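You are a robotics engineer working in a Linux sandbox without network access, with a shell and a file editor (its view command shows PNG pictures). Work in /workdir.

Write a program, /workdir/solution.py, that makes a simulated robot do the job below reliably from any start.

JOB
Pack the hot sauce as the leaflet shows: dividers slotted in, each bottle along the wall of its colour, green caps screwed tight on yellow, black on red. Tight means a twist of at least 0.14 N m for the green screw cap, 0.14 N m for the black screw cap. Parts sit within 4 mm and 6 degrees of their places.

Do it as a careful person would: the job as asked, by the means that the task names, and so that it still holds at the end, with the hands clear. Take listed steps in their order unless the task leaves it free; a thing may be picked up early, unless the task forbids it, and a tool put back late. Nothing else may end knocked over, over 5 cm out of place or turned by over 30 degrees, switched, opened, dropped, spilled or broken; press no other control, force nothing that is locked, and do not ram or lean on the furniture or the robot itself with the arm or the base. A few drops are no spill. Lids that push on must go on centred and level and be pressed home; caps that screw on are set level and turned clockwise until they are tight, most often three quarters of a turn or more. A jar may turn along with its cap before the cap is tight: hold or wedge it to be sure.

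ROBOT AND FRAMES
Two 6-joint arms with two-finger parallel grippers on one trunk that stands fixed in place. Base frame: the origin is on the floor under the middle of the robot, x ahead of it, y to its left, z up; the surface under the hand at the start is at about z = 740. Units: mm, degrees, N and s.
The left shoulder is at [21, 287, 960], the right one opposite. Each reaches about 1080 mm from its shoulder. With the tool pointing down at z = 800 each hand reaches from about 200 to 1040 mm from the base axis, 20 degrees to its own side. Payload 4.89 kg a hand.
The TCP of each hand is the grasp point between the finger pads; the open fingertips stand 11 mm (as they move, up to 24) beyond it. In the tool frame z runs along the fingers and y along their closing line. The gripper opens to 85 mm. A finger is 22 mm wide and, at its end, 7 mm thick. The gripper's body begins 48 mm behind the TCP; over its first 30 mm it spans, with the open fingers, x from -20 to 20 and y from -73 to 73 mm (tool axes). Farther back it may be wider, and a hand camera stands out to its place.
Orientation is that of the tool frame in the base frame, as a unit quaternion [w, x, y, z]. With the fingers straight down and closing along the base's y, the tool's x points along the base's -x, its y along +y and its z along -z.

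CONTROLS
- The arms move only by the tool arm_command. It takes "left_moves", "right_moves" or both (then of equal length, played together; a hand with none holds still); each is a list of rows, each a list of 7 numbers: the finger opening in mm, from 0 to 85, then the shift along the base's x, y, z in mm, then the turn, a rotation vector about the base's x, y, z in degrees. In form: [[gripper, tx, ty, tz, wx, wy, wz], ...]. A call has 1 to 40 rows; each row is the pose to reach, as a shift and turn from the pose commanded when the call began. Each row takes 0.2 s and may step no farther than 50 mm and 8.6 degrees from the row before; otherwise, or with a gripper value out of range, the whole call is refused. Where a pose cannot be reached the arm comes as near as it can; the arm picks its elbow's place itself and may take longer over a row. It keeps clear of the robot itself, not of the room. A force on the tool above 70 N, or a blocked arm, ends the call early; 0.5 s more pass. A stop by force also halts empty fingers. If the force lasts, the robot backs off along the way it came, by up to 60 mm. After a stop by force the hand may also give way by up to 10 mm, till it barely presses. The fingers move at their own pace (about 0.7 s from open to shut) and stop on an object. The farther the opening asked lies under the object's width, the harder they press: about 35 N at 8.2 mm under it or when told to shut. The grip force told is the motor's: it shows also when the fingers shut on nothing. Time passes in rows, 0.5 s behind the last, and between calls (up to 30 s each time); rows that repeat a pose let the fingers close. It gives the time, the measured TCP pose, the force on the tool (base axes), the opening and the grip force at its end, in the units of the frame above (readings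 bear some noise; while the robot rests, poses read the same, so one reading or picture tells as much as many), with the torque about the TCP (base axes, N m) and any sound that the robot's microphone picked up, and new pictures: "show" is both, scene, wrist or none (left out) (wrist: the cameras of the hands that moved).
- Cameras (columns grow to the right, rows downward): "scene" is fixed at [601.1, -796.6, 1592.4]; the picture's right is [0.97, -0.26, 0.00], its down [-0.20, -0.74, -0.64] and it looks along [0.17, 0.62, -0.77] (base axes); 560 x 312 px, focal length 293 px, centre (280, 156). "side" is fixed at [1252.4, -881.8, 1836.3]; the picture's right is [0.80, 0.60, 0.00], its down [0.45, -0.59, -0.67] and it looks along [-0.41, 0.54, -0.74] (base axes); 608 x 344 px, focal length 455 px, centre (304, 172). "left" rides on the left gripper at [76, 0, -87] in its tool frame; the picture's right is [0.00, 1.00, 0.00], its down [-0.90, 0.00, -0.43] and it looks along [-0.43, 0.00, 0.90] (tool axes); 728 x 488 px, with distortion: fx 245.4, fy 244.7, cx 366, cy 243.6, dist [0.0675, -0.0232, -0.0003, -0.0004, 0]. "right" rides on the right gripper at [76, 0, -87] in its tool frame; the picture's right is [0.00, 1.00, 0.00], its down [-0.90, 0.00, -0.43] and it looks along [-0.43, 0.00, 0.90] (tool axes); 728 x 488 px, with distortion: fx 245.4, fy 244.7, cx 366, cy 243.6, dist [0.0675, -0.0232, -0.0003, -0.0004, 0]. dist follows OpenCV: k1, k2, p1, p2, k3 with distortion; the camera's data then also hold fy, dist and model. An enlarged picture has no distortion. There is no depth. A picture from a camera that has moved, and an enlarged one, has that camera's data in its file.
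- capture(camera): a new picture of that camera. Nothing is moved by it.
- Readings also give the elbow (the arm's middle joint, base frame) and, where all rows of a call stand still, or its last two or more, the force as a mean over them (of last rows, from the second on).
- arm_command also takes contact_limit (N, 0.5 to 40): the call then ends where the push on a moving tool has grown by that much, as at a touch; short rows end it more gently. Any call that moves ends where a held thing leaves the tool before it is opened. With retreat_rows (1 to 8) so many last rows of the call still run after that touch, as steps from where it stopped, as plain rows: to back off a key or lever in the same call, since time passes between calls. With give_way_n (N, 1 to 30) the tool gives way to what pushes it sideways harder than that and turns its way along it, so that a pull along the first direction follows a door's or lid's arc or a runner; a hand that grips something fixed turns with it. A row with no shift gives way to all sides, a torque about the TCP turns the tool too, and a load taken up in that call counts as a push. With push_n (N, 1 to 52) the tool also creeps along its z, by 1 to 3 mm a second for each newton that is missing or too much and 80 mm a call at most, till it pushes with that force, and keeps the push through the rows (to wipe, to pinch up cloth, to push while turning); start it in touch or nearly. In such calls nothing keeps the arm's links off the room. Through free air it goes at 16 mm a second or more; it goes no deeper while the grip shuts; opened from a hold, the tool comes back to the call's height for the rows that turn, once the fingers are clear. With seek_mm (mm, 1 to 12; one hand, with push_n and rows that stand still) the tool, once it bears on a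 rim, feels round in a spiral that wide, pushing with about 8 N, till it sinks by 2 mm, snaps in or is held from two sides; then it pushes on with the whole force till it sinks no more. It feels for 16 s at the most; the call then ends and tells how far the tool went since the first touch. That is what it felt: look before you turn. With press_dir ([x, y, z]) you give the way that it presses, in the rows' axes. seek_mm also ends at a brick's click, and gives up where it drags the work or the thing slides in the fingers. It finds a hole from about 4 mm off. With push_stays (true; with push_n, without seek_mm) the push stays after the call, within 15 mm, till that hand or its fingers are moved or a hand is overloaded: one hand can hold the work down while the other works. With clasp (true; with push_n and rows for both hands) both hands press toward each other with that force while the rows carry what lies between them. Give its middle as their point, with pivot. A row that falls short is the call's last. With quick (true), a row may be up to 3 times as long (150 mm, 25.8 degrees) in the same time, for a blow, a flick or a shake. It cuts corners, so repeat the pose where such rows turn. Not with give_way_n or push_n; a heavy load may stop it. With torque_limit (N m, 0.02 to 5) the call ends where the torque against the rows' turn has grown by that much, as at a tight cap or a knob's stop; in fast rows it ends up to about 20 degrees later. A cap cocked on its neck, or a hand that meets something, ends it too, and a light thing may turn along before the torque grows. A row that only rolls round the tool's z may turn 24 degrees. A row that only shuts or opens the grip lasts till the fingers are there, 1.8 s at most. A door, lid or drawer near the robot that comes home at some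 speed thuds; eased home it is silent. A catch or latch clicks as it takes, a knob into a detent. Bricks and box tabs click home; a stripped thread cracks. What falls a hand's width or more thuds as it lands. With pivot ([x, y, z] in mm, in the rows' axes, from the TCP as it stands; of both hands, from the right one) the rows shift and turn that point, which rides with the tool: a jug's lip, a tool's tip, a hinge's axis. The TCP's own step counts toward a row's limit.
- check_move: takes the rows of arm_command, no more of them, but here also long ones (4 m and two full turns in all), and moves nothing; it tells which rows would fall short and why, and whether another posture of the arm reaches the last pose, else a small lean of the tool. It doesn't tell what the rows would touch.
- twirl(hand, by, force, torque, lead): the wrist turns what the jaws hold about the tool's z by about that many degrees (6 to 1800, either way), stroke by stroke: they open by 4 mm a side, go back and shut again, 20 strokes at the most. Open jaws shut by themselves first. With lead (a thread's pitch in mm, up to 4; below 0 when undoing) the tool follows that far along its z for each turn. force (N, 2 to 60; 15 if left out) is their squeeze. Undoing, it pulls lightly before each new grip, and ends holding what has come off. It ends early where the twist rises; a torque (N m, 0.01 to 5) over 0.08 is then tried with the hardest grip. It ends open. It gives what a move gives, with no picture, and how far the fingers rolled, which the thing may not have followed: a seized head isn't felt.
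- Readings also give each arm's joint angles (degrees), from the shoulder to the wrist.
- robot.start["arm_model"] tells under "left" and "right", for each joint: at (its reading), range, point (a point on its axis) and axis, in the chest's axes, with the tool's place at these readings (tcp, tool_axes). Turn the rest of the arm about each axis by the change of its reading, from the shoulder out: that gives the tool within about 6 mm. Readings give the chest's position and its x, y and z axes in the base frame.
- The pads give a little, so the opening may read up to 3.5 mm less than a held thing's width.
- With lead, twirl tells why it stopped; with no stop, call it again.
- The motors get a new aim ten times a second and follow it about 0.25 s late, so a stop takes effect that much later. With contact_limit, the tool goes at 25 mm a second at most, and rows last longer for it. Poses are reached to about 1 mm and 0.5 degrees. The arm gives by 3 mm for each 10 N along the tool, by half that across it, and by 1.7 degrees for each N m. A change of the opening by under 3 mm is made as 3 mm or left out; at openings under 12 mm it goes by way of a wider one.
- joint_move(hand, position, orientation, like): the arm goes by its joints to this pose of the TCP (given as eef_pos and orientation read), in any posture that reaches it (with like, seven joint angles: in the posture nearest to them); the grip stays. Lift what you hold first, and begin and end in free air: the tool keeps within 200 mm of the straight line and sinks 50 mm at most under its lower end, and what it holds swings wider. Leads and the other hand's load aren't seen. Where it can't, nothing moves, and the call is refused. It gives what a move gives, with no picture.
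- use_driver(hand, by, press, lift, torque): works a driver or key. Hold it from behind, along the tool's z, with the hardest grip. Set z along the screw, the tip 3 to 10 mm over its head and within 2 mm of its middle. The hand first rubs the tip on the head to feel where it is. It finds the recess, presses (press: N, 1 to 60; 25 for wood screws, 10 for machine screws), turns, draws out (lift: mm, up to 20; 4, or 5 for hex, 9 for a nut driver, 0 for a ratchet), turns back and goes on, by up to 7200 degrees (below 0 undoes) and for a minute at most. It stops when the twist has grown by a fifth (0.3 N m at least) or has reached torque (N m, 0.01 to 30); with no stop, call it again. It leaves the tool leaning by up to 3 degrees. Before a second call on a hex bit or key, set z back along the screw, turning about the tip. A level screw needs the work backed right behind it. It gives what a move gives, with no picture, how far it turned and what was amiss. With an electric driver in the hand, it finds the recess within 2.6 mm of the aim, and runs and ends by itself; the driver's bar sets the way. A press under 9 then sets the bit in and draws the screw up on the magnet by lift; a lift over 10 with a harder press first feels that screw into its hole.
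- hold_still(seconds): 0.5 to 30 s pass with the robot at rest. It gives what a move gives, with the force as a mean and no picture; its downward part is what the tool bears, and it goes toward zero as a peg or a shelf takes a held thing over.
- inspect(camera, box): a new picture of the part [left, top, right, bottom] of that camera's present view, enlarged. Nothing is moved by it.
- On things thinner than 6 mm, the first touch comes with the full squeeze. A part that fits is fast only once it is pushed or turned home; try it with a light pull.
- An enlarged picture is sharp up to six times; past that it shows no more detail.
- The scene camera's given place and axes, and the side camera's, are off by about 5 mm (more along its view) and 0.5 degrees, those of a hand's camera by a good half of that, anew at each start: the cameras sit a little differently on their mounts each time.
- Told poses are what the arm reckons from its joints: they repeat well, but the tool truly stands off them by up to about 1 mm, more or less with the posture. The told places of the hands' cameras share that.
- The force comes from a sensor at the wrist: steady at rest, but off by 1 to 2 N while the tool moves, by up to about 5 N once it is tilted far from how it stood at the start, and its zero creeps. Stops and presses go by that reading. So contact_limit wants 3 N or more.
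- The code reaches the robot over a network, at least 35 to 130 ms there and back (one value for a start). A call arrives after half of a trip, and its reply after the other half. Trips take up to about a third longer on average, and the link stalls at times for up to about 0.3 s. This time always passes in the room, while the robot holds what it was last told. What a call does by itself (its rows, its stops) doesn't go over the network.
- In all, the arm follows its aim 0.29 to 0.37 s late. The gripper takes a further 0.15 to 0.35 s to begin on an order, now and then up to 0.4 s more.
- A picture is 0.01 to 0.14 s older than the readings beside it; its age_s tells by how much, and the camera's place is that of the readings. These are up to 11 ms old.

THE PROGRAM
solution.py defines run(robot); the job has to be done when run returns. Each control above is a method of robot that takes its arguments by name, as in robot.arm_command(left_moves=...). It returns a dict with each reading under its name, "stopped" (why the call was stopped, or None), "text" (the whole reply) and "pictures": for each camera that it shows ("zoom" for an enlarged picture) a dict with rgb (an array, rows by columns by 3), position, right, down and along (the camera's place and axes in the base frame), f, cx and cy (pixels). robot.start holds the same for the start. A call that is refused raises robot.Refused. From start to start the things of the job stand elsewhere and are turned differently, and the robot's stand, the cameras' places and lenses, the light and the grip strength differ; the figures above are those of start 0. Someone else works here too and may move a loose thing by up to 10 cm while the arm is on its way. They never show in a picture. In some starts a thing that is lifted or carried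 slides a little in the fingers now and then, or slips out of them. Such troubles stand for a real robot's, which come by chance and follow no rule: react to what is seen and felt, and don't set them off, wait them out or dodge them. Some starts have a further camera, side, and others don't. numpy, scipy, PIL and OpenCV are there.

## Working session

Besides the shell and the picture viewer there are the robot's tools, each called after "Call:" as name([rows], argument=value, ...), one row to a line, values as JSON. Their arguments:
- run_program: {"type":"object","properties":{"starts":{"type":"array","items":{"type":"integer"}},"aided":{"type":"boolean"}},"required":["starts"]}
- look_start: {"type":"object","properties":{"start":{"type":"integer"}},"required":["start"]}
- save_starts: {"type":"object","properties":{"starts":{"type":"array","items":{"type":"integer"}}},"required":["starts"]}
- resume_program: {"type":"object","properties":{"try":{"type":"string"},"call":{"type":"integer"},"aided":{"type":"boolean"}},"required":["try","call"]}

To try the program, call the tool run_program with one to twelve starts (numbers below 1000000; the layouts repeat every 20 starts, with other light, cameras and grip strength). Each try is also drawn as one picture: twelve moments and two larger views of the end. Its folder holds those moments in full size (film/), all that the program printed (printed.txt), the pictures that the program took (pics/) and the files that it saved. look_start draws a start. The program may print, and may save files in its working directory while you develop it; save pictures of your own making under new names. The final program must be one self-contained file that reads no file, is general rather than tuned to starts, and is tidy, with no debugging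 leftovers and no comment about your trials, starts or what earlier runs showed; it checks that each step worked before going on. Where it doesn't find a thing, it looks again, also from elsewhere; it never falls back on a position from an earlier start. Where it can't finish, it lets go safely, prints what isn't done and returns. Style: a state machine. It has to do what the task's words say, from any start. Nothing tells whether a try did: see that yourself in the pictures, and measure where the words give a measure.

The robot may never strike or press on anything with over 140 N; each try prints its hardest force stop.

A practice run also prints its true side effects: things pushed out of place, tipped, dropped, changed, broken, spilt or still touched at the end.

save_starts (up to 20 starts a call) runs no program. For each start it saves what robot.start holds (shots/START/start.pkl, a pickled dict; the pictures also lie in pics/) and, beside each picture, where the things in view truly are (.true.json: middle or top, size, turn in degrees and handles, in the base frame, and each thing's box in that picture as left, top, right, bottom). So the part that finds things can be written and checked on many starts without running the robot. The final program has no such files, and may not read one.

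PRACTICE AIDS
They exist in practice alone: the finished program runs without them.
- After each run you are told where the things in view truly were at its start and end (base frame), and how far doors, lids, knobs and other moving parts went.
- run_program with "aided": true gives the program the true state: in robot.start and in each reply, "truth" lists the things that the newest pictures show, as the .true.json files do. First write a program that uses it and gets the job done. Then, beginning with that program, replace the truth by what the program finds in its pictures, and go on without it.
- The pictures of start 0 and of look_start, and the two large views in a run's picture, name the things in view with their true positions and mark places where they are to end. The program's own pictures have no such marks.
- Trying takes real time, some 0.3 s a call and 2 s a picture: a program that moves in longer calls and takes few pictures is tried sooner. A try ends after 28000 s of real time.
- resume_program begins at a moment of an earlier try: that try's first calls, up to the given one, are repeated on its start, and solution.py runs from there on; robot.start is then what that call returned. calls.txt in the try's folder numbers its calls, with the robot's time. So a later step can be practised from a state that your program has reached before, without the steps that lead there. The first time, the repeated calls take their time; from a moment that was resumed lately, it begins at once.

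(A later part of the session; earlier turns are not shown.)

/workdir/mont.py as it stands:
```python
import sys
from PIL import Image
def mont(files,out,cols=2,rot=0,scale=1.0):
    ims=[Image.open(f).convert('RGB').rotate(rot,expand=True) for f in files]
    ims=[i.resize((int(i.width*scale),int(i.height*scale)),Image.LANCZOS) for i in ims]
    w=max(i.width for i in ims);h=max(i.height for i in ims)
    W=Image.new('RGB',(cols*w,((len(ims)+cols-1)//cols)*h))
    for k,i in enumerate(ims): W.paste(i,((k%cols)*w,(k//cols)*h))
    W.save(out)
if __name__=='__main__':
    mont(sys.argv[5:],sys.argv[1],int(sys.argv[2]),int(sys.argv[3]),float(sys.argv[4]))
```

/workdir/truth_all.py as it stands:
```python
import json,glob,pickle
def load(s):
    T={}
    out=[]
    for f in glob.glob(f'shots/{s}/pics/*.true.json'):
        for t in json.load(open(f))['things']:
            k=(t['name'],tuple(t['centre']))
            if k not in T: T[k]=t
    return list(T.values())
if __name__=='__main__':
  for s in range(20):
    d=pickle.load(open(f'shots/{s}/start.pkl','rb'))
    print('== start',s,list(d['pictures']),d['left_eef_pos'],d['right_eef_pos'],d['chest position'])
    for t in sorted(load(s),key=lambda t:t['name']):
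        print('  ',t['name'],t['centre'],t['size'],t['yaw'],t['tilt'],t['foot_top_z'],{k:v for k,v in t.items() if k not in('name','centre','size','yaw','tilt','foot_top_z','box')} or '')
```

View /workdir/v/a.png

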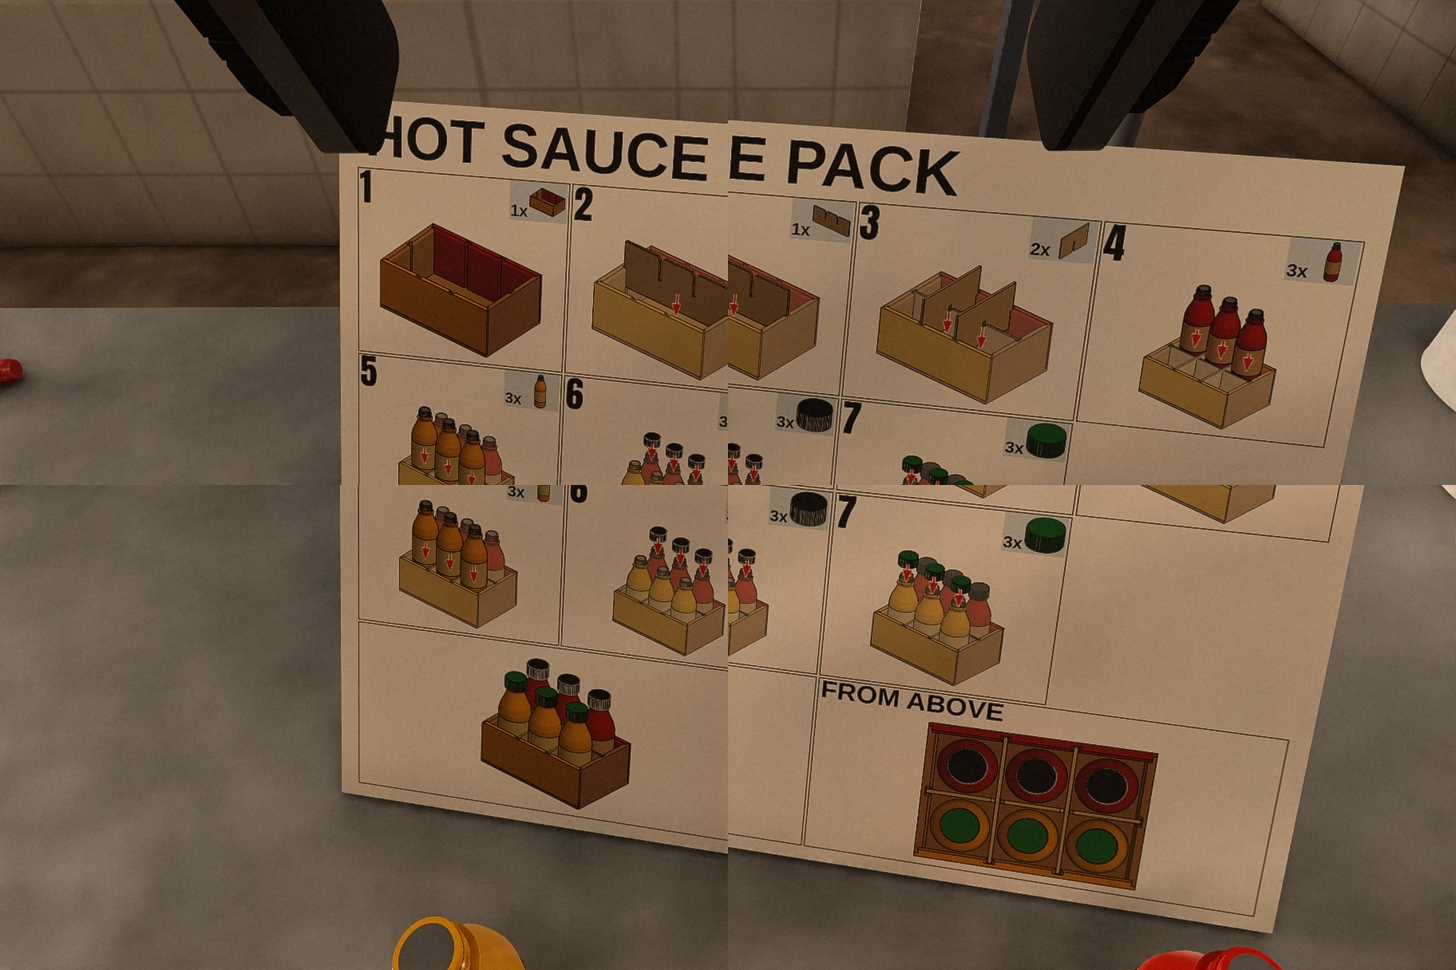

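View /workdir/v/b.png

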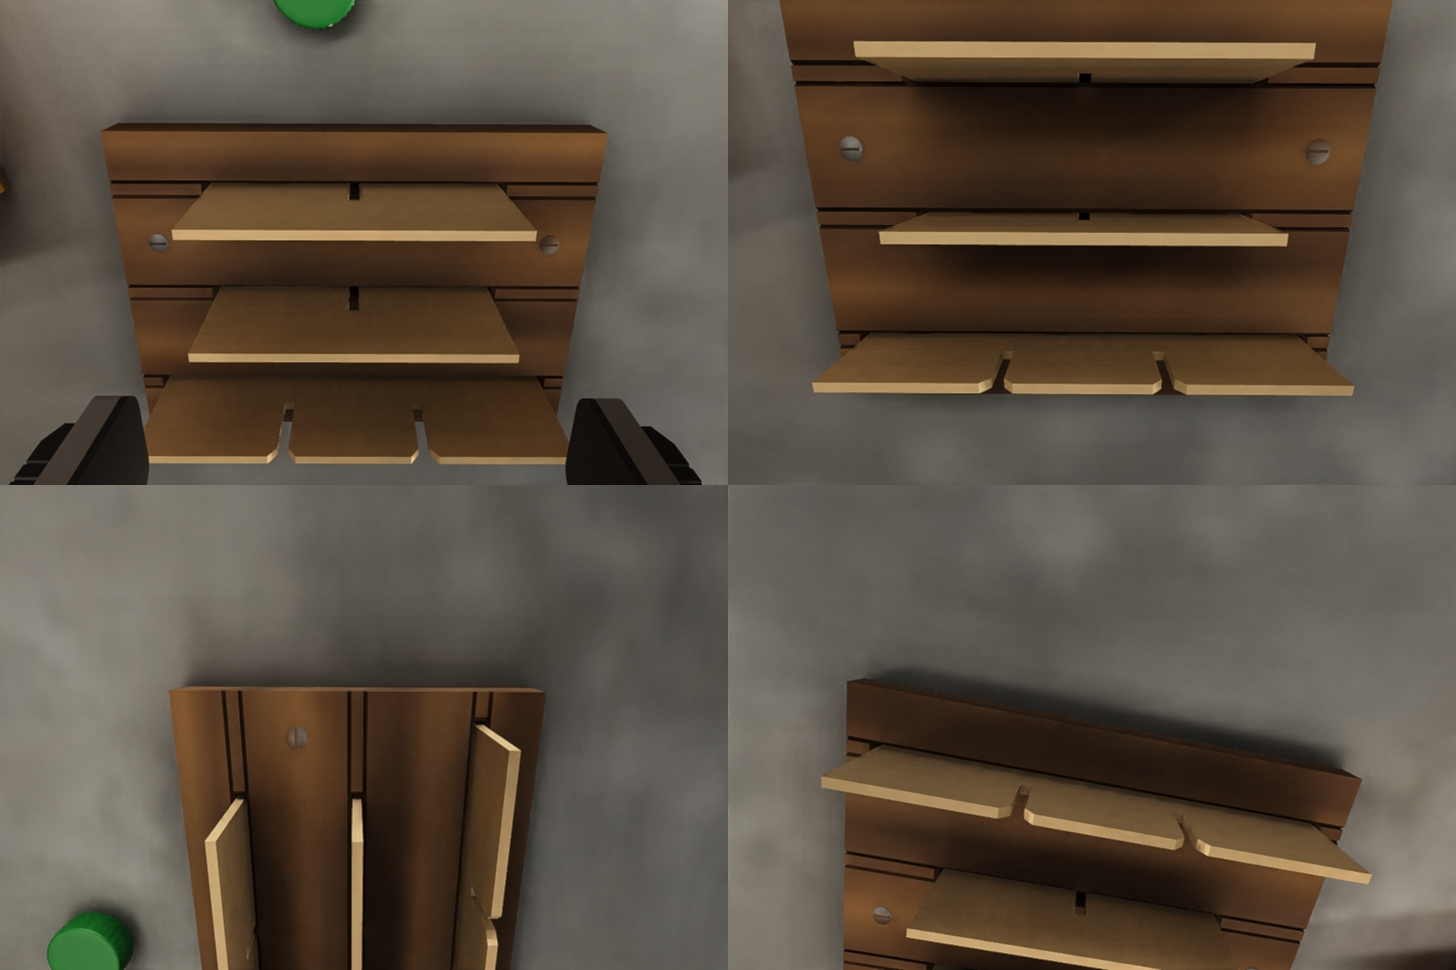

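View /workdir/runs/003_start6/bot_r.png

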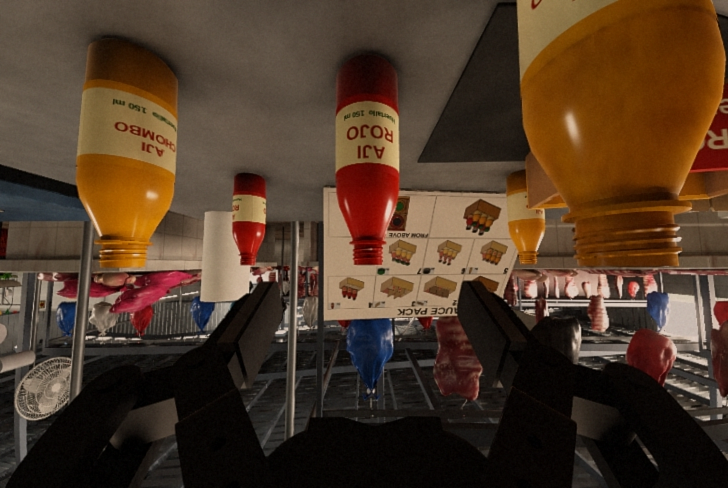

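```bash
cd /workdir
cat > lib0.py <<'E'
import numpy as np, cv2, pickle, time
from PIL import Image
from scipy.spatial.transform import Rotation as Rot
np.set_printoptions(suppress=True,precision=2,linewidth=200)
def qR(q): return Rot.from_quat([q[1],q[2],q[3],q[0]]).as_matrix()
def Rz(a): return Rot.from_euler('z',a,degrees=True).as_matrix()
def Ry(a): return Rot.from_euler('y',a,degrees=True).as_matrix()
def Rx(a): return Rot.from_euler('x',a,degrees=True).as_matrix()
DOWN=np.diag([-1.,1,-1])
def wrap(a,p=360): return (a+p/2)%p-p/2
class B:
    def __init__(s,robot):
        s.r=robot; s.last=robot.start; s.grip={h:min(85,robot.start[h+'_opening']) for h in('left','right')}
        s.cmd={h:s.pose(h) for h in('left','right')}
        for h in s.grip:
            if robot.start[h+'_grasp_force']>5: s.grip[h]=max(0,s.grip[h]-8)
    def pose(s,h): return np.array(s.last[h+'_eef_pos'],float),qR(s.last[h+'_orientation'])
    def rows(s,h,p,R=None,g=None,step=40,astep=8):
        p0,R0=s.cmd[h]
        if R is None: R=R0
        if g is None: g=s.grip[h]
        d=np.array(p,float)-p0; w=Rot.from_matrix(R@R0.T).as_rotvec(degrees=True)
        n=int(max(1,np.ceil(np.linalg.norm(d)/step),np.ceil(np.linalg.norm(w)/astep)))
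        return [[g,*(d*k/n),*(w*k/n)] for k in range(1,n+1)]
    def log(s,h,tag=''):
        r=s.last
        known=('time_s','left_','right_','chest')
        extra=[l for l in r['text'].split('\n') if not l.startswith(known) and 'joints allow' not in l and not l.startswith('truth')]
        print(h[0],tag,'at',r[h+'_eef_pos'],'F',r[h+'_force'],'T',r[h+'_torque'],'op',r[h+'_opening'],r[h+'_grasp_force'],'j6',r[h+'_joint angles'][6],'t',r['time_s'],r['stopped'] or '',' | '.join(extra)[:400])
    def raw(s,h,rows,**kw):
        r=s.r.arm_command(**{h+'_moves':[[float(x) for x in row] for row in rows]},**kw); s.last=r
        p0,R0=s.cmd[h]; row=np.array(rows[-1],float)
        s.cmd[h]=(p0+row[1:4],Rot.from_rotvec(row[4:],degrees=True).as_matrix()@R0); s.grip[h]=row[0]
        tgt=s.cmd[h][0]
        if r['stopped'] or 'push_n' in kw or 'give_way_n' in kw: s.cmd[h]=s.pose(h)
        s.log(h,str(np.round(tgt,1)))
        return r
    def move(s,h,p=None,R=None,g=None,step=40,hold=0,astep=8,**kw):
        if p is None: p=s.cmd[h][0]
        rows=s.rows(h,p,R,g,step,astep); rows+= [rows[-1]]*hold
        return s.raw(h,rows,**kw)
    def z(s,h,z,**kw):
        p=s.cmd[h][0].copy(); p[2]=z; return s.move(h,p,**kw)
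    def still(s,h,t=0.5):
        s.last=s.r.hold_still(seconds=t); s.log(h,'still')
    def save(s,name,pic):
        pickle.dump((pic,{k:v for k,v in s.last.items() if k!='pictures'}),open(name+'.pkl','wb')); Image.fromarray(pic['rgb']).save(name+'.png')
    def cap(s,c,name):
        r=s.r.capture(camera=c); s.save(name,r['pictures'][c]); return r
    def zoom(s,c,box,name):
        r=s.r.inspect(camera=c,box=[int(b) for b in box]); s.save(name,r['pictures']['zoom']); return r
    def truth(s,c='side'):
        return s.r.capture(camera=c)['truth']
def show(T,name):
    for t in T:
        if name in t['name']: print('   TRUTH',t)
E
cat lib0.py > solution.py; cat >> solution.py <<'E'
def run(robot):
    b=B(robot); T=robot.start['truth']
    C=[t for t in T if t['name']=='sauce carton'][0]; c=np.array(C['centre'][:2]); yaw=C['yaw']
    ex=Rz(yaw)[:2,0]; ey=Rz(yaw)[:2,1]
    b.move('right',[500,-350,1050],DOWN)
    h='left'
    for g in (0,30,50):
        b.move(h,[480,200,800],DOWN,g=g,hold=3)
        b.z(h,750,contact_limit=4,step=3); b.still(h)
        b.z(h,800); b.still(h)
    divs=sorted([t for t in T if 'divider' in t['name']],key=lambda t:-t['centre'][0])
    for i,D in enumerate(divs):
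        d=np.array(D['centre'][:2])
        b.z(h,900)
        b.move(h,[*d,870],Rz(-90)@DOWN,g=22,hold=2)
        b.z(h,808+24-20,step=15)
        b.move(h,g=0,hold=1)
        b.z(h,905,step=15,hold=1)
        b.cap(h,f'held{i}')
        psi=wrap(yaw+(0 if i==0 else 90)+60,180)-60
        q=c+ex*[0,-25.5,25.5][i]
        b.move(h,[*q,905],Rz(psi)@DOWN)
        b.z(h,885,hold=2)
        b.cap(h,f'over{i}')
        b.z(h,812 if i==0 else 837,step=3,contact_limit=8); b.still(h)
        b.move(h,g=15,hold=1)
        b.z(h,900,hold=1)
        r=b.cap(h,f'after{i}'); show(r['truth'],'divider'); show(r['truth'],'carton')
    b.zoom(h,[220,100,520,300],'afterz')
E
```

```text
(no output)
```

Call:
run_program(starts=[6], aided=true)

```text
start 6: the program ran to its end; ended at 100 s after 59 calls; force stops 0; side effects: none; picture: runs/004_start6/film.png
truly, at the start (base frame, mm): sauce carton middle [594.0, 19.0, 777.0], turned 106.0 degrees; long divider middle [707.0, 250.0, 776.0], turned -90.0 degrees; short divider middle [665.0, 250.0, 776.0], turned -90.0 degrees; short divider middle [623.0, 250.0, 776.0], turned -90.0 degrees; yellow sauce bottle middle [436.0, -175.0, 810.0], turned -45.0 degrees; yellow sauce bottle middle [525.0, -406.0, 810.0], turned 22.0 degrees; yellow sauce bottle middle [737.0, -7.0, 810.0], turned -106.0 degrees; red sauce bottle middle [746.0, -432.0, 810.0], turned -36.0 degrees; red sauce bottle middle [729.0, -241.0, 810.0], turned 32.0 degrees; red sauce bottle middle [535.0, -249.0, 810.0], turned 85.0 degrees; green screw cap middle [403.0, 262.0, 748.0], turned 74.0 degrees; green screw cap middle [443.0, -340.0, 748.0], turned -49.0 degrees; green screw cap middle [554.0, 236.0, 748.0], turned -141.0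 degrees; black screw cap middle [417.0, -5.0, 748.0], turned -127.0 degrees; black screw cap middle [397.0, -60.0, 748.0], turned -96.0 degrees; black screw cap middle [466.0, 343.0, 748.0], turned -4.0 degrees
truly, at the end (base frame, mm): sauce carton middle [594.0, 19.0, 777.0], turned 106.0 degrees; long divider middle [594.0, 20.0, 779.0], turned -74.0 degrees; short divider middle [601.0, -5.0, 779.0], turned 16.0 degrees; short divider middle [587.0, 44.0, 779.0], turned 16.0 degrees; yellow sauce bottle middle [436.0, -175.0, 810.0], turned -45.0 degrees; yellow sauce bottle middle [525.0, -406.0, 810.0], turned 22.0 degrees; yellow sauce bottle middle [737.0, -7.0, 810.0], turned -106.0 degrees; red sauce bottle middle [746.0, -432.0, 810.0], turned -36.0 degrees; red sauce bottle middle [729.0, -241.0, 810.0], turned 32.0 degrees; red sauce bottle middle [535.0, -249.0, 810.0], turned 85.0 degrees; green screw cap middle [403.0, 262.0, 748.0], turned 74.0 degrees; green screw cap middle [443.0, -340.0, 748.0], turned -49.0 degrees; green screw cap middle [554.0, 236.0, 748.0], turned -141.0 degrees; black screw cap middle [417.0, -5.0, 748.0], turned -127.0 degrees; black screw cap middle [397.0, -60.0, 748.0], turned -96.0 degrees; black screw cap middle [466.0, 343.0, 748.0], turned -4.0 degrees
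 -0.01, 0.0] op 14.7 0.1 j6 43.0 t 76.7  
   TRUTH {'name': 'long divider', 'centre': [594.0, 19.0, 779.0], 'size': [158.0, 3.0, 64.0], 'yaw': -74.0, 'tilt': 0, 'foot_top_z': [747.0, 811.0]}
   TRUTH {'name': 'short divider', 'centre': [601.0, -5.0, 779.0], 'size': [107.0, 3.0, 64.0], 'yaw': 16.0, 'tilt': 0, 'foot_top_z': [747.0, 811.0]}
   TRUTH {'name': 'short divider', 'centre': [623.0, 250.0, 776.0], 'size': [107.0, 3.0, 64.0], 'yaw': -90.0, 'tilt': 0, 'foot_top_z': [744.0, 808.0]}
   TRUTH {'name': 'sauce carton', 'centre': [594.0, 19.0, 777.0], 'size': [166.0, 115.0, 68.0], 'yaw': 106.0, 'tilt': 0, 'foot_top_z': [743.0, 811.0]}
l [601.   -5.5 900. ] at [600.7, -5.3, 899.9] F [-0.1, 0.0, -0.9] T [-0.01, -0.03, -0.01] op 14.7 0.1 j6 43.0 t 77.8  
l [623. 250. 870.] at [622.6, 250.3, 870.1] F [0.3, 0.0, -0.4] T [0.02, 0.02, -0.01] op 22.0 0.0 j6 -86.2 t 81.7  
l [623. 250. 812.] at [622.9, 250.1, 811.4] F [-0.8, 0.0, 0.6] T [-0.01, -0.12, 0.01] op 22.0 0.1 j6 -86.1 t 83.2  
l [623. 250. 812.] at [622.9, 250.1, 811.4] F [-0.6, 0.0, 0.9] T [0.0, -0.1, 0.0] op 2.8 35.8 j6 -86.1 t 84.9  
l [623. 250. 905.] at [622.3, 250.1, 905.0] F [0.1, -0.3, -0.1] T [0.05, 0.01, 0.0] op 2.8 35.7 j6 -86.1 t 87.2  
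l [587.   43.5 905. ] at [587.3, 43.4, 904.8] F [-0.1, 0.3, -0.3] T [-0.06, -0.01, 0.02] op 2.8 35.3 j6 39.7 t 90.9  
l [587.   43.5 885. ] at [586.9, 44.4, 885.2] F [0.1, 0.2, -0.1] T [-0.02, 0.02, 0.02] op 2.8 35.3 j6 39.5 t 92.2  
l [587.   43.5 837. ] at [587.0, 43.9, 836.6] F [-0.3, -0.2, 0.3] T [0.05, -0.04, 0.0] op 2.8 36.0 j6 39.6 t 96.3  
l still at [587.0, 43.9, 836.8] F [-0.1, -0.1, 0.6] T [0.02, -0.02, 0.02] op 2.8 35.0 j6 39.6 t 97.4  
l [587.   43.5 837. ] at [587.0, 43.9, 836.8] F [-0.1, -0.2, 0.7] T [0.04, -0.02, 0.02] op 14.7 0.1 j6 39.6 t 98.9  
l [587.   43.5 900. ] at [587.0, 43.8, 899.8] F [0.1, 0.1, 0.2] T [-0.01, 0.0, 0.0] op 14.7 0.1 j6 39.6 t 100.2  
   TRUTH {'name': 'long divider', 'centre': [594.0, 20.0, 779.0], 'size': [158.0, 3.0, 64.0], 'yaw': -74.0, 'tilt': 0, 'foot_top_z': [747.0, 811.0]}
   TRUTH {'name': 'short divider', 'centre': [601.0, -5.0, 779.0], 'size': [107.0, 3.0, 64.0], 'yaw': 16.0, 'tilt': 0, 'foot_top_z': [747.0, 811.0]}
   TRUTH {'name': 'short divider', 'centre': [587.0, 44.0, 779.0], 'size': [107.0, 3.0, 64.0], 'yaw': 16.0, 'tilt': 0, 'foot_top_z': [747.0, 811.0]}
   TRUTH {'name': 'sauce carton', 'centre': [594.0, 19.0, 777.0], 'size': [166.0, 115.0, 68.0], 'yaw': 106.0, 'tilt': 0, 'foot_top_z': [743.0, 811.0]}
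```

```bash
cd /workdir; R=runs/004_start6; grep -v TRUTH $R/printed.txt | head -42 | cut -c1-260; python3 mont.py v/a.png 2 0 1 $R/held0.png $R/over0.png $R/over1.png $R/afterz.png
```

```text
r [ 500. -350. 1050.] at [499.4, -350.0, 1049.7] F [0.2, 0.2, -0.2] T [-0.03, 0.03, 0.0] op 85.0 0.1 j6 -8.5 t 2.1  
l [480. 200. 800.] at [480.0, 200.1, 800.1] F [-0.1, 0.9, -0.2] T [-0.13, 0.0, 0.0] op 0.0 29.2 j6 11.2 t 5.2  
l [480. 200. 750.] at [480.3, 200.2, 763.9] F [0.0, 0.3, 0.8] T [-0.04, -0.01, 0.01] op 0.0 28.8 j6 11.2 t 8.7 stopped in row 15 (left hand): the force on the tool changed by as much as was asked; the commanded pose now lies on the row's line, as far along as 
l still at [480.3, 200.2, 763.9] F [-0.2, 0.3, 0.2] T [-0.03, -0.03, 0.01] op 0.0 29.2 j6 11.2 t 9.8  
l [480.3 200.2 800. ] at [479.7, 199.4, 799.8] F [0.0, 0.6, -0.4] T [-0.1, -0.02, -0.01] op 0.0 27.9 j6 11.3 t 10.6  
l still at [479.9, 199.6, 799.8] F [0.2, 0.6, -0.2] T [-0.09, 0.02, -0.01] op 0.0 28.9 j6 11.3 t 11.7  
l [480. 200. 800.] at [479.9, 199.6, 799.8] F [0.1, 0.6, -0.2] T [-0.08, 0.01, -0.01] op 30.1 0.0 j6 11.3 t 13.6  
l [480. 200. 750.] at [479.7, 200.3, 763.6] F [0.1, 0.1, 0.7] T [-0.03, -0.02, 0.01] op 30.1 0.0 j6 11.2 t 17.1 stopped in row 15 (left hand): the force on the tool changed by as much as was asked; the commanded pose now lies on the row's line, as far along as
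l still at [479.7, 200.3, 763.6] F [0.0, 0.4, 0.6] T [-0.05, 0.0, 0.01] op 30.1 0.0 j6 11.2 t 18.2  
l [479.7 200.3 800. ] at [479.7, 200.3, 800.1] F [0.2, 0.3, -0.3] T [-0.04, 0.01, 0.0] op 30.1 0.1 j6 11.2 t 19.1  
l still at [479.9, 200.3, 799.9] F [0.2, 0.2, -0.2] T [-0.01, 0.0, 0.01] op 30.1 0.0 j6 11.2 t 20.1  
l [480. 200. 800.] at [480.3, 199.5, 799.7] F [-0.2, 0.0, -0.5] T [0.0, -0.06, 0.0] op 50.0 0.0 j6 11.3 t 22.0  
l [480. 200. 750.] at [480.4, 199.8, 761.2] F [0.1, 0.2, 0.7] T [-0.02, -0.01, 0.01] op 50.0 0.0 j6 11.2 t 25.7 stopped in row 15 (left hand): the force on the tool changed by as much as was asked; the commanded pose now lies on the row's line, as far along as
l still at [480.3, 199.8, 761.2] F [-0.2, 0.1, 0.7] T [0.01, -0.03, 0.01] op 50.0 0.1 j6 11.3 t 26.7  
l [480.4 199.8 800. ] at [479.8, 199.3, 800.0] F [0.0, 0.8, -0.4] T [-0.11, -0.01, 0.01] op 50.0 0.1 j6 11.3 t 27.6  
l still at [479.9, 199.2, 799.9] F [0.0, 0.8, -0.4] T [-0.11, -0.01, 0.01] op 50.0 0.0 j6 11.3 t 28.7  
l [480.4 199.8 900. ] at [479.8, 199.9, 899.5] F [0.2, -0.4, -0.7] T [0.07, 0.03, 0.0] op 50.0 0.0 j6 11.3 t 30.0  
l [707. 250. 870.] at [707.0, 249.4, 869.5] F [-0.2, 0.1, -0.4] T [-0.02, -0.03, -0.01] op 22.0 0.1 j6 -86.7 t 33.5  
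l [707. 250. 812.] at [706.7, 249.9, 811.5] F [0.3, -0.2, 0.6] T [0.03, 0.03, 0.01] op 22.0 0.1 j6 -86.7 t 35.0  
l [707. 250. 812.] at [706.8, 249.8, 812.3] F [-0.2, -0.1, 2.3] T [0.21, 0.04, 0.04] op 2.8 35.9 j6 -86.7 t 36.7  
l [707. 250. 905.] at [706.8, 249.9, 904.7] F [0.5, 0.5, -0.1] T [-0.06, 0.06, -0.01] op 2.8 35.4 j6 -86.7 t 39.0  
l [594.  19. 905.] at [594.7, 19.2, 904.8] F [-0.3, 0.6, -0.1] T [-0.08, -0.05, 0.02] op 2.8 35.6 j6 -48.7 t 42.2  
l [594.  19. 885.] at [593.4, 18.4, 884.8] F [-0.4, -0.2, 0.1] T [0.04, -0.09, 0.02] op 2.8 35.7 j6 -48.7 t 44.4  
l [594.  19. 812.] at [593.9, 18.4, 815.3] F [0.2, 0.7, 1.0] T [-0.06, 0.03, 0.02] op 2.8 35.5 j6 -48.6 t 50.6 stopped in row 25 (left hand): the force on the tool changed by as much as was asked; the commanded pose now lies on the row's line, as far along as 
l still at [594.0, 18.3, 815.3] F [0.1, 0.4, 0.9] T [-0.05, 0.02, 0.01] op 2.8 35.8 j6 -48.6 t 51.7  
l [593.9  18.4 815.3] at [594.0, 18.3, 815.3] F [0.5, 0.2, 0.8] T [-0.02, 0.06, 0.02] op 14.7 0.0 j6 -48.6 t 53.1  
l [593.9  18.4 900. ] at [593.6, 18.5, 900.0] F [0.0, 0.8, -0.4] T [-0.11, -0.01, 0.01] op 14.7 0.1 j6 -48.7 t 54.6  
l [593.9  18.4 900. ] at [593.6, 18.5, 899.7] F [-0.1, 0.7, -0.4] T [-0.08, -0.02, 0.0] op 14.7 0.0 j6 -48.7 t 55.8  
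l [665. 250. 870.] at [665.0, 250.2, 869.6] F [0.0, -0.3, 0.1] T [0.04, 0.01, 0.0] op 22.0 0.1 j6 -86.7 t 58.2  
l [665. 250. 812.] at [665.1, 250.0, 811.7] F [0.0, -0.2, 0.9] T [0.03, 0.01, 0.0] op 22.0 0.1 j6 -86.7 t 59.7  
l [665. 250. 812.] at [665.1, 250.1, 811.5] F [0.0, -0.1, 1.1] T [0.01, 0.0, 0.0] op 2.8 35.5 j6 -86.7 t 61.2  
l [665. 250. 905.] at [664.9, 250.1, 904.8] F [0.2, 0.3, -0.3] T [-0.06, 0.03, 0.01] op 2.8 35.6 j6 -86.7 t 63.5  
l [601.   -5.5 905. ] at [601.1, -5.1, 904.8] F [-0.2, 0.3, 0.3] T [-0.04, -0.03, 0.02] op 2.8 35.6 j6 42.9 t 67.4  
l [601.   -5.5 885. ] at [600.8, -5.2, 885.0] F [0.1, -0.1, 0.3] T [0.02, 0.02, 0.01] op 2.8 35.6 j6 43.0 t 68.7  
l [601.   -5.5 837. ] at [601.0, -5.4, 836.8] F [0.3, 0.3, 0.3] T [-0.04, 0.06, 0.02] op 2.8 35.7 j6 43.0 t 72.8  
l still at [600.9, -5.4, 837.0] F [0.4, 0.5, 0.5] T [-0.05, 0.07, 0.02] op 2.8 35.4 j6 43.0 t 73.9  
l [601.   -5.5 837. ] at [600.9, -5.4, 836.9] F [0.3, 0.1, 0.7] T [-0.02, 0.07, 0.02] op 14.7 0.1 j6 43.0 t 75.4  
l [601.   -5.5 900. ] at [600.7, -5.2, 900.1] F [0.1, 0.0, -0.7] T [-0.01, -0.01, 0.0] op 14.7 0.1 j6 43.0 t 76.7  
l [601.   -5.5 900. ] at [600.7, -5.3, 899.9] F [-0.1, 0.0, -0.9] T [-0.01, -0.03, -0.01] op 14.7 0.1 j6 43.0 t 77.8  
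l [623. 250. 870.] at [622.6, 250.3, 870.1] F [0.3, 0.0, -0.4] T [0.02, 0.02, -0.01] op 22.0 0.0 j6 -86.2 t 81.7  
l [623. 250. 812.] at [622.9, 250.1, 811.4] F [-0.8, 0.0, 0.6] T [-0.01, -0.12, 0.01] op 22.0 0.1 j6 -86.1 t 83.2  
l [623. 250. 812.] at [622.9, 250.1, 811.4] F [-0.6, 0.0, 0.9] T [0.0, -0.1, 0.0] op 2.8 35.8 j6 -86.1 t 84.9  
```

View /workdir/v/a.png

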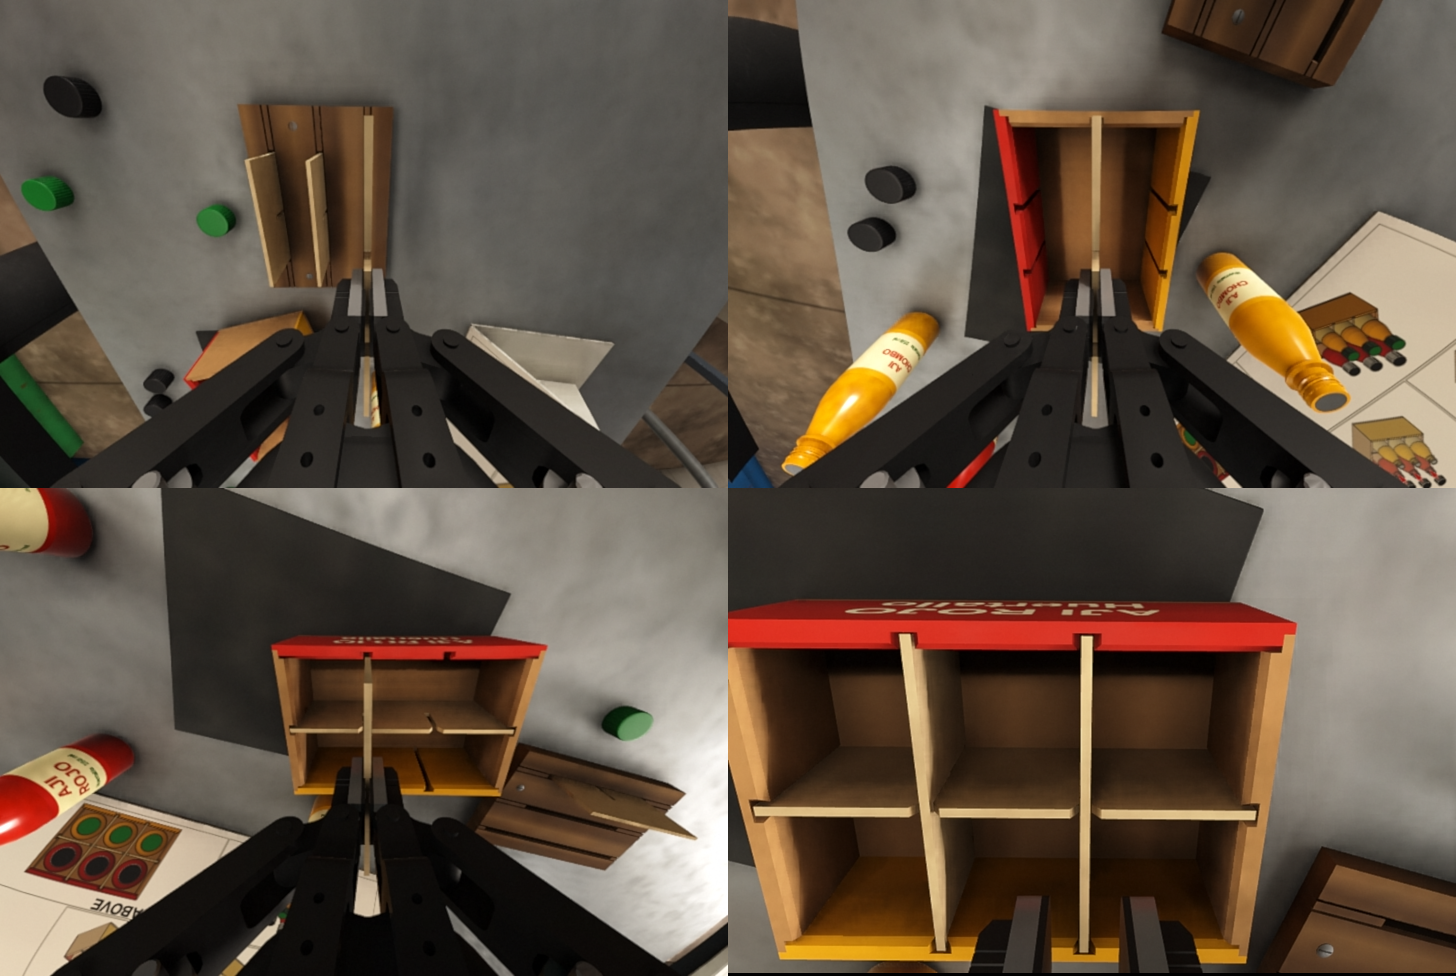

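```bash
cd /workdir; grep -m1 "stopped in row" runs/004_start6/printed.txt | cut -c150-900; cat lib0.py > solution.py; cat >> solution.py <<'E'
def run(robot):
    b=B(robot)
    b.move('left',[500,350,1050],DOWN)
    T=b.truth('side')
    C=[t for t in T if t['name']=='sauce carton'][0]; c=np.array(C['centre'][:2]); yaw=C['yaw']
    ex=Rz(yaw)[:2,0]; ey=Rz(yaw)[:2,1]
    h='right'
    bots=[t for t in T if 'bottle' in t['name']]
    bots.sort(key=lambda t:t['name'])
    for i,D in enumerate(bots):
        d=np.array(D['centre'][:2]); print(D)
        b.z(h,1050)
        b.move(h,[*d,960],DOWN,g=50,hold=2)
        if i==0: b.cap(h,'b_over'); b.zoom(h,[290,170,440,270],'b_overz')
        depth=[10,14,18,24,30,12][i]
        b.z(h,880+23.7-depth,step=25)
        b.move(h,g=0,hold=1)
        b.z(h,1060,step=25,hold=1)
        if i==0: b.cap(h,f'b_held{i}')
        q=c+ex*51*(i%3-1)+ey*25.5*(1 if i<3 else -1)
        b.move(h,[*q,1060],DOWN)
        b.z(h,811+140+23.7-depth+10,hold=2)
        b.cap(h,f'b_cell{i}')
        b.z(h,880,step=4,contact_limit=8)
        b.move(h,g=42,hold=1)
        b.z(h,960,hold=1)
    r=b.cap(h,f'after'); show(r['truth'],'bottle'); show(r['truth'],'carton')
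E
```

```text
ce on the tool changed by as much as was asked; the commanded pose now lies on the row's line, as far along as the tool got stopped in row 15 (left hand): the force on the tool changed by as much as was asked; the commanded pose now lies on the row's line, as far along as the tool got
```

Call:
resume_program(try="004_start6", call=59, aided=true)

```text
start 6: the program ran to its end; ended at 232 s after 72 calls; force stops 0; side effects: none; picture: runs/005_start6/film.png
truly, at the start (base frame, mm): sauce carton middle [594.0, 19.0, 777.0], turned 106.0 degrees; long divider middle [707.0, 250.0, 776.0], turned -90.0 degrees; short divider middle [665.0, 250.0, 776.0], turned -90.0 degrees; short divider middle [623.0, 250.0, 776.0], turned -90.0 degrees; yellow sauce bottle middle [436.0, -175.0, 810.0], turned -45.0 degrees; yellow sauce bottle middle [525.0, -406.0, 810.0], turned 22.0 degrees; yellow sauce bottle middle [737.0, -7.0, 810.0], turned -106.0 degrees; red sauce bottle middle [746.0, -432.0, 810.0], turned -36.0 degrees; red sauce bottle middle [729.0, -241.0, 810.0], turned 32.0 degrees; red sauce bottle middle [535.0, -249.0, 810.0], turned 85.0 degrees; green screw cap middle [403.0, 262.0, 748.0], turned 74.0 degrees; green screw cap middle [443.0, -340.0, 748.0], turned -49.0 degrees; green screw cap middle [554.0, 236.0, 748.0], turned -141.0 degrees; black screw cap middle [417.0, -5.0, 748.0], turned -127.0 degrees; black screw cap middle [397.0, -60.0, 748.0], turned -96.0 degrees; black screw cap middle [466.0, 343.0, 748.0], turned -4.0 degrees
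truly, at the end (base frame, mm): sauce carton middle [594.0, 19.0, 777.0], turned 106.0 degrees; long divider middle [594.0, 19.0, 779.0], turned -74.0 degrees; short divider middle [601.0, -5.0, 779.0], turned 16.0 degrees; short divider middle [587.0, 44.0, 779.0], turned 16.0 degrees; yellow sauce bottle middle [632.0, -23.0, 817.0], turned -45.0 degrees; yellow sauce bottle middle [619.0, 26.0, 817.0], turned 22.0 degrees; yellow sauce bottle middle [605.0, 75.0, 817.0], turned -106.0 degrees; red sauce bottle middle [584.0, -37.0, 817.0], turned -36.0 degrees; red sauce bottle middle [569.0, 12.0, 817.0], turned 32.0 degrees; red sauce bottle middle [555.0, 61.0, 817.0], turned 84.0 degrees; green screw cap middle [403.0, 262.0, 748.0], turned 74.0 degrees; green screw cap middle [443.0, -340.0, 748.0], turned -49.0 degrees; green screw cap middle [554.0, 236.0, 748.0], turned -141.0 degrees; black screw cap middle [417.0, -5.0, 748.0], turned -127.0 degrees; black screw cap middle [397.0, -60.0, 748.0], turned -96.0 degrees; black screw cap middle [466.0, 343.0, 748.0], turned -4.0 degrees
 42.3 0.0 j6 27.8 t 212.9  
r [737.  -7. 960.] at [737.2, -7.5, 960.0] F [-0.1, 0.0, -0.1] T [-0.01, -0.03, 0.0] op 50.4 0.1 j6 21.6 t 214.8  
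r [737.   -7.  891.7] at [736.8, -7.4, 891.7] F [0.2, -0.2, 0.2] T [0.02, 0.02, 0.0] op 50.4 0.0 j6 21.6 t 216.1  
r [737.   -7.  891.7] at [736.8, -7.5, 891.2] F [-0.1, -0.5, 0.4] T [0.03, -0.03, -0.01] op 21.7 40.4 j6 21.6 t 217.8  
r [ 737.   -7. 1060.] at [736.3, -7.7, 1060.1] F [-0.1, -0.3, -2.0] T [0.03, -0.02, 0.0] op 21.7 41.1 j6 21.6 t 220.1  
r [ 604.5   75.1 1060. ] at [604.5, 74.4, 1060.0] F [0.5, -0.2, -2.1] T [0.02, 0.07, 0.01] op 21.7 40.3 j6 31.8 t 221.6  
r [604.5  75.1 972.7] at [604.7, 75.0, 972.8] F [-0.1, -0.4, -1.2] T [0.04, -0.02, 0.01] op 21.7 40.9 j6 31.8 t 223.3  
r [604.5  75.1 880. ] at [604.8, 74.8, 898.0] F [-0.3, 0.1, 0.6] T [0.02, -0.14, 0.01] op 21.7 41.0 j6 31.8 t 228.6 stopped in row 22 (right hand): the force on the tool changed by as much as was asked; the commanded pose now lies on the row's line, as far along as the tool got stopped in row 22 (right hand): the force on the tool changed by as much as was asked; the commanded pose now lies on the row's line, as far along as the tool got
r [604.8  74.8 898. ] at [604.8, 74.7, 898.0] F [0.0, 0.0, 0.5] T [-0.01, -0.02, 0.0] op 42.0 0.0 j6 31.8 t 230.3  
r [604.8  74.8 960. ] at [604.3, 74.5, 960.3] F [-0.2, 0.0, -0.5] T [-0.01, -0.05, 0.0] op 42.0 0.1 j6 31.8 t 231.6  
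   TRUTH {'name': 'yellow sauce bottle', 'centre': [632.0, -23.0, 817.0], 'size': [45.0, 45.0, 140.0], 'yaw': -45.0, 'tilt': 0, 'foot_top_z': [747.0, 887.0]}
   TRUTH {'name': 'yellow sauce bottle', 'centre': [619.0, 26.0, 817.0], 'size': [45.0, 45.0, 140.0], 'yaw': 22.0, 'tilt': 0, 'foot_top_z': [747.0, 887.0]}
   TRUTH {'name': 'yellow sauce bottle', 'centre': [605.0, 75.0, 817.0], 'size': [45.0, 45.0, 140.0], 'yaw': -106.0, 'tilt': 0, 'foot_top_z': [747.0, 887.0]}
   TRUTH {'name': 'red sauce bottle', 'centre': [584.0, -37.0, 817.0], 'size': [45.0, 45.0, 140.0], 'yaw': -36.0, 'tilt': 0, 'foot_top_z': [747.0, 887.0]}
   TRUTH {'name': 'red sauce bottle', 'centre': [569.0, 12.0, 817.0], 'size': [45.0, 45.0, 140.0], 'yaw': 32.0, 'tilt': 0, 'foot_top_z': [747.0, 887.0]}
   TRUTH {'name': 'red sauce bottle', 'centre': [555.0, 61.0, 817.0], 'size': [45.0, 45.0, 140.0], 'yaw': 84.0, 'tilt': 0, 'foot_top_z': [747.0, 887.0]}
   TRUTH {'name': 'sauce carton', 'centre': [594.0, 19.0, 777.0], 'size': [166.0, 115.0, 68.0], 'yaw': 106.0, 'tilt': 0, 'foot_top_z': [743.0, 811.0]}
```

```bash
cd /workdir; R=runs/005_start6; grep -v TRUTH $R/printed.txt | grep -E "op (2|3)" | cut -c1-150 | awk 'NR%5==1 || NR%5==2 || NR%5==0'; python3 mont.py v/a.png 2 0 1 $R/b_overz.png $R/b_held0.png $R/b_cell4.png $R/after.png
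```

```text
r [ 746.  -432.   893.7] at [746.0, -432.1, 893.4] F [0.1, 0.0, 0.6] T [-0.01, 0.01, 0.02] op 21.7 40.8 j6 -12.3 t 110.0  
r [ 746. -432. 1060.] at [745.9, -432.2, 1060.0] F [-0.1, 0.2, -2.2] T [-0.04, -0.02, 0.01] op 21.7 41.3 j6 -12.3 t 112.2  
r [583.5 -37.1 880. ] at [584.4, -37.0, 900.6] F [-0.3, 0.3, -1.5] T [-0.04, -0.05, 0.0] op 21.7 40.7 j6 24.2 t 122.1 stopped in row 21 (right hand): 
r [ 729.  -241.   889.7] at [728.2, -241.2, 889.3] F [-0.5, 0.3, 0.1] T [-0.09, -0.09, 0.01] op 21.7 40.6 j6 3.8 t 131.7  
r [ 729. -241. 1060.] at [728.3, -240.9, 1059.5] F [0.2, 0.3, -2.1] T [-0.05, 0.01, 0.0] op 21.7 40.9 j6 3.8 t 134.0  
r [569.5  12.  880. ] at [568.6, 12.2, 896.4] F [0.3, -0.5, 1.1] T [0.03, 0.01, 0.01] op 21.7 41.2 j6 28.8 t 143.1 stopped in row 22 (right hand): the
r [ 535.  -249.   885.7] at [535.4, -249.3, 885.9] F [-0.1, 0.2, 0.4] T [-0.07, -0.02, 0.02] op 22.0 40.9 j6 4.4 t 152.8  
r [ 535. -249. 1060.] at [534.7, -249.5, 1060.1] F [0.0, 0.0, -2.2] T [0.0, -0.02, -0.01] op 22.0 40.5 j6 4.4 t 155.1  
r [555.4  61.  880. ] at [556.1, 61.3, 892.7] F [-0.2, 0.3, 0.8] T [-0.02, -0.06, 0.01] op 22.0 40.3 j6 32.9 t 164.3 stopped in row 22 (right hand): t
r [ 436.  -175.   879.7] at [435.1, -175.7, 879.3] F [0.3, -0.1, 0.4] T [-0.12, 0.05, -0.01] op 25.2 40.7 j6 15.7 t 174.2  
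r [ 436. -175. 1060.] at [435.2, -175.5, 1059.8] F [-0.3, 0.1, -2.0] T [-0.03, -0.06, -0.01] op 25.2 41.0 j6 15.7 t 176.7  
r [632.6 -23.  880. ] at [632.5, -23.1, 886.0] F [0.0, -0.2, 1.0] T [0.01, -0.08, 0.01] op 25.2 41.2 j6 23.7 t 185.8 stopped in row 21 (right hand): t
r [ 525.  -406.   873.7] at [524.1, -406.5, 873.5] F [-0.2, -0.2, 0.0] T [-0.03, -0.08, 0.02] op 29.7 40.6 j6 -15.1 t 196.6  
r [ 525. -406. 1060.] at [525.1, -406.6, 1059.8] F [-0.4, 0.3, -2.6] T [-0.06, -0.05, 0.0] op 29.7 40.7 j6 -15.2 t 199.1  
r [618.5  26.  880. ] at [618.4, 25.7, 880.7] F [-0.1, 0.3, -0.2] T [-0.09, 0.0, 0.01] op 29.7 40.6 j6 27.8 t 208.7  
r [737.   -7.  891.7] at [736.8, -7.5, 891.2] F [-0.1, -0.5, 0.4] T [0.03, -0.03, -0.01] op 21.7 40.4 j6 21.6 t 217.8  
r [ 737.   -7. 1060.] at [736.3, -7.7, 1060.1] F [-0.1, -0.3, -2.0] T [0.03, -0.02, 0.0] op 21.7 41.1 j6 21.6 t 220.1  
r [604.5  75.1 880. ] at [604.8, 74.8, 898.0] F [-0.3, 0.1, 0.6] T [0.02, -0.14, 0.01] op 21.7 41.0 j6 31.8 t 228.6 stopped in row 22 (right hand): th
```

View /workdir/v/a.png

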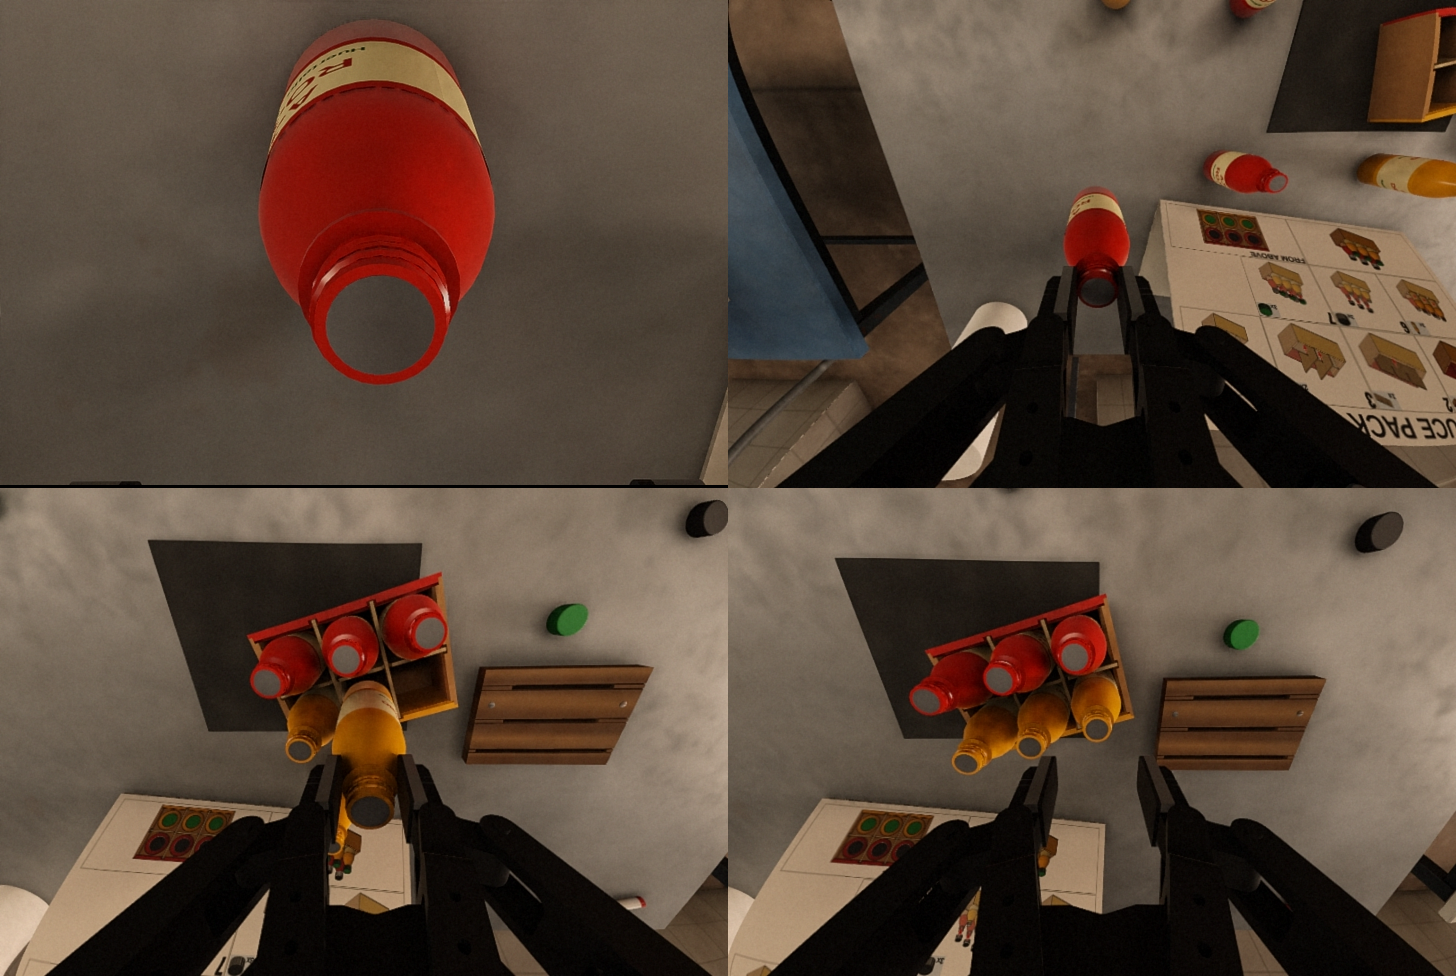

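```bash
cd /workdir; tail -2 runs/005_start6/calls.txt; sed -i "s/,r\['stopped'\] or '',' | '.join(extra)\[:400\])/,' | '.join(extra)[:330])/" lib0.py; cat lib0.py > solution.py; cat >> solution.py <<'E'
def near(T,name,p): return min([t for t in T if name in t['name']],key=lambda t:np.linalg.norm(np.array(t['centre'][:2])-p[:2]))
def run(robot):
    b=B(robot)
    h='right'
    b.z(h,1000)
    for i,(cp,bp,push) in enumerate([((417,-5),(584,-37),8),((397,-60),(555,61),35)]):
        b.move(h,[*cp,1000],DOWN,g=45)
        b.z(h,850,hold=2)
        if i==0: b.cap(h,'c_over')
        b.z(h,740+3+23.6,step=20)
        b.move(h,g=0,hold=1)
        b.z(h,960)
        if i==0: b.cap(h,'c_held'); b.zoom(h,[290,230,440,330],'c_heldz')
        b.move(h,[*bp,960],Rz(170)@DOWN,hold=2)
        r=b.cap(h,f'c_neck{i}'); T=r['truth']; print(near(T,'bottle',np.array(bp)))
        b.z(h,920)
        b.z(h,895,step=2,contact_limit=5)
        for k in range(16):
            b.raw(h,[[0,0,0,0,0,0,-10],[0,0,0,0,0,0,-20],[0,0,0,0,0,0,-20],[0,0,0,0,0,0,-20]],push_n=push)
            if k%2==1:
                T=b.truth('right'); B_=near(T,'bottle',np.array(bp)); C_=near(T,'cap',np.array(bp)); print('   ',B_['centre'],B_['yaw'],C_['centre'],C_['yaw'],C_['tilt'],C_['foot_top_z'])
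            if abs(b.last[h+'_torque'][2])>0.35: break
        b.move(h,g=40,hold=1)
        b.z(h,1000)
        r=b.cap(h,f'c_done{i}'); print(near(r['truth'],'cap',np.array(bp)))
E
```

```text
130 231.6 s arm_command
131 231.6 s capture
```

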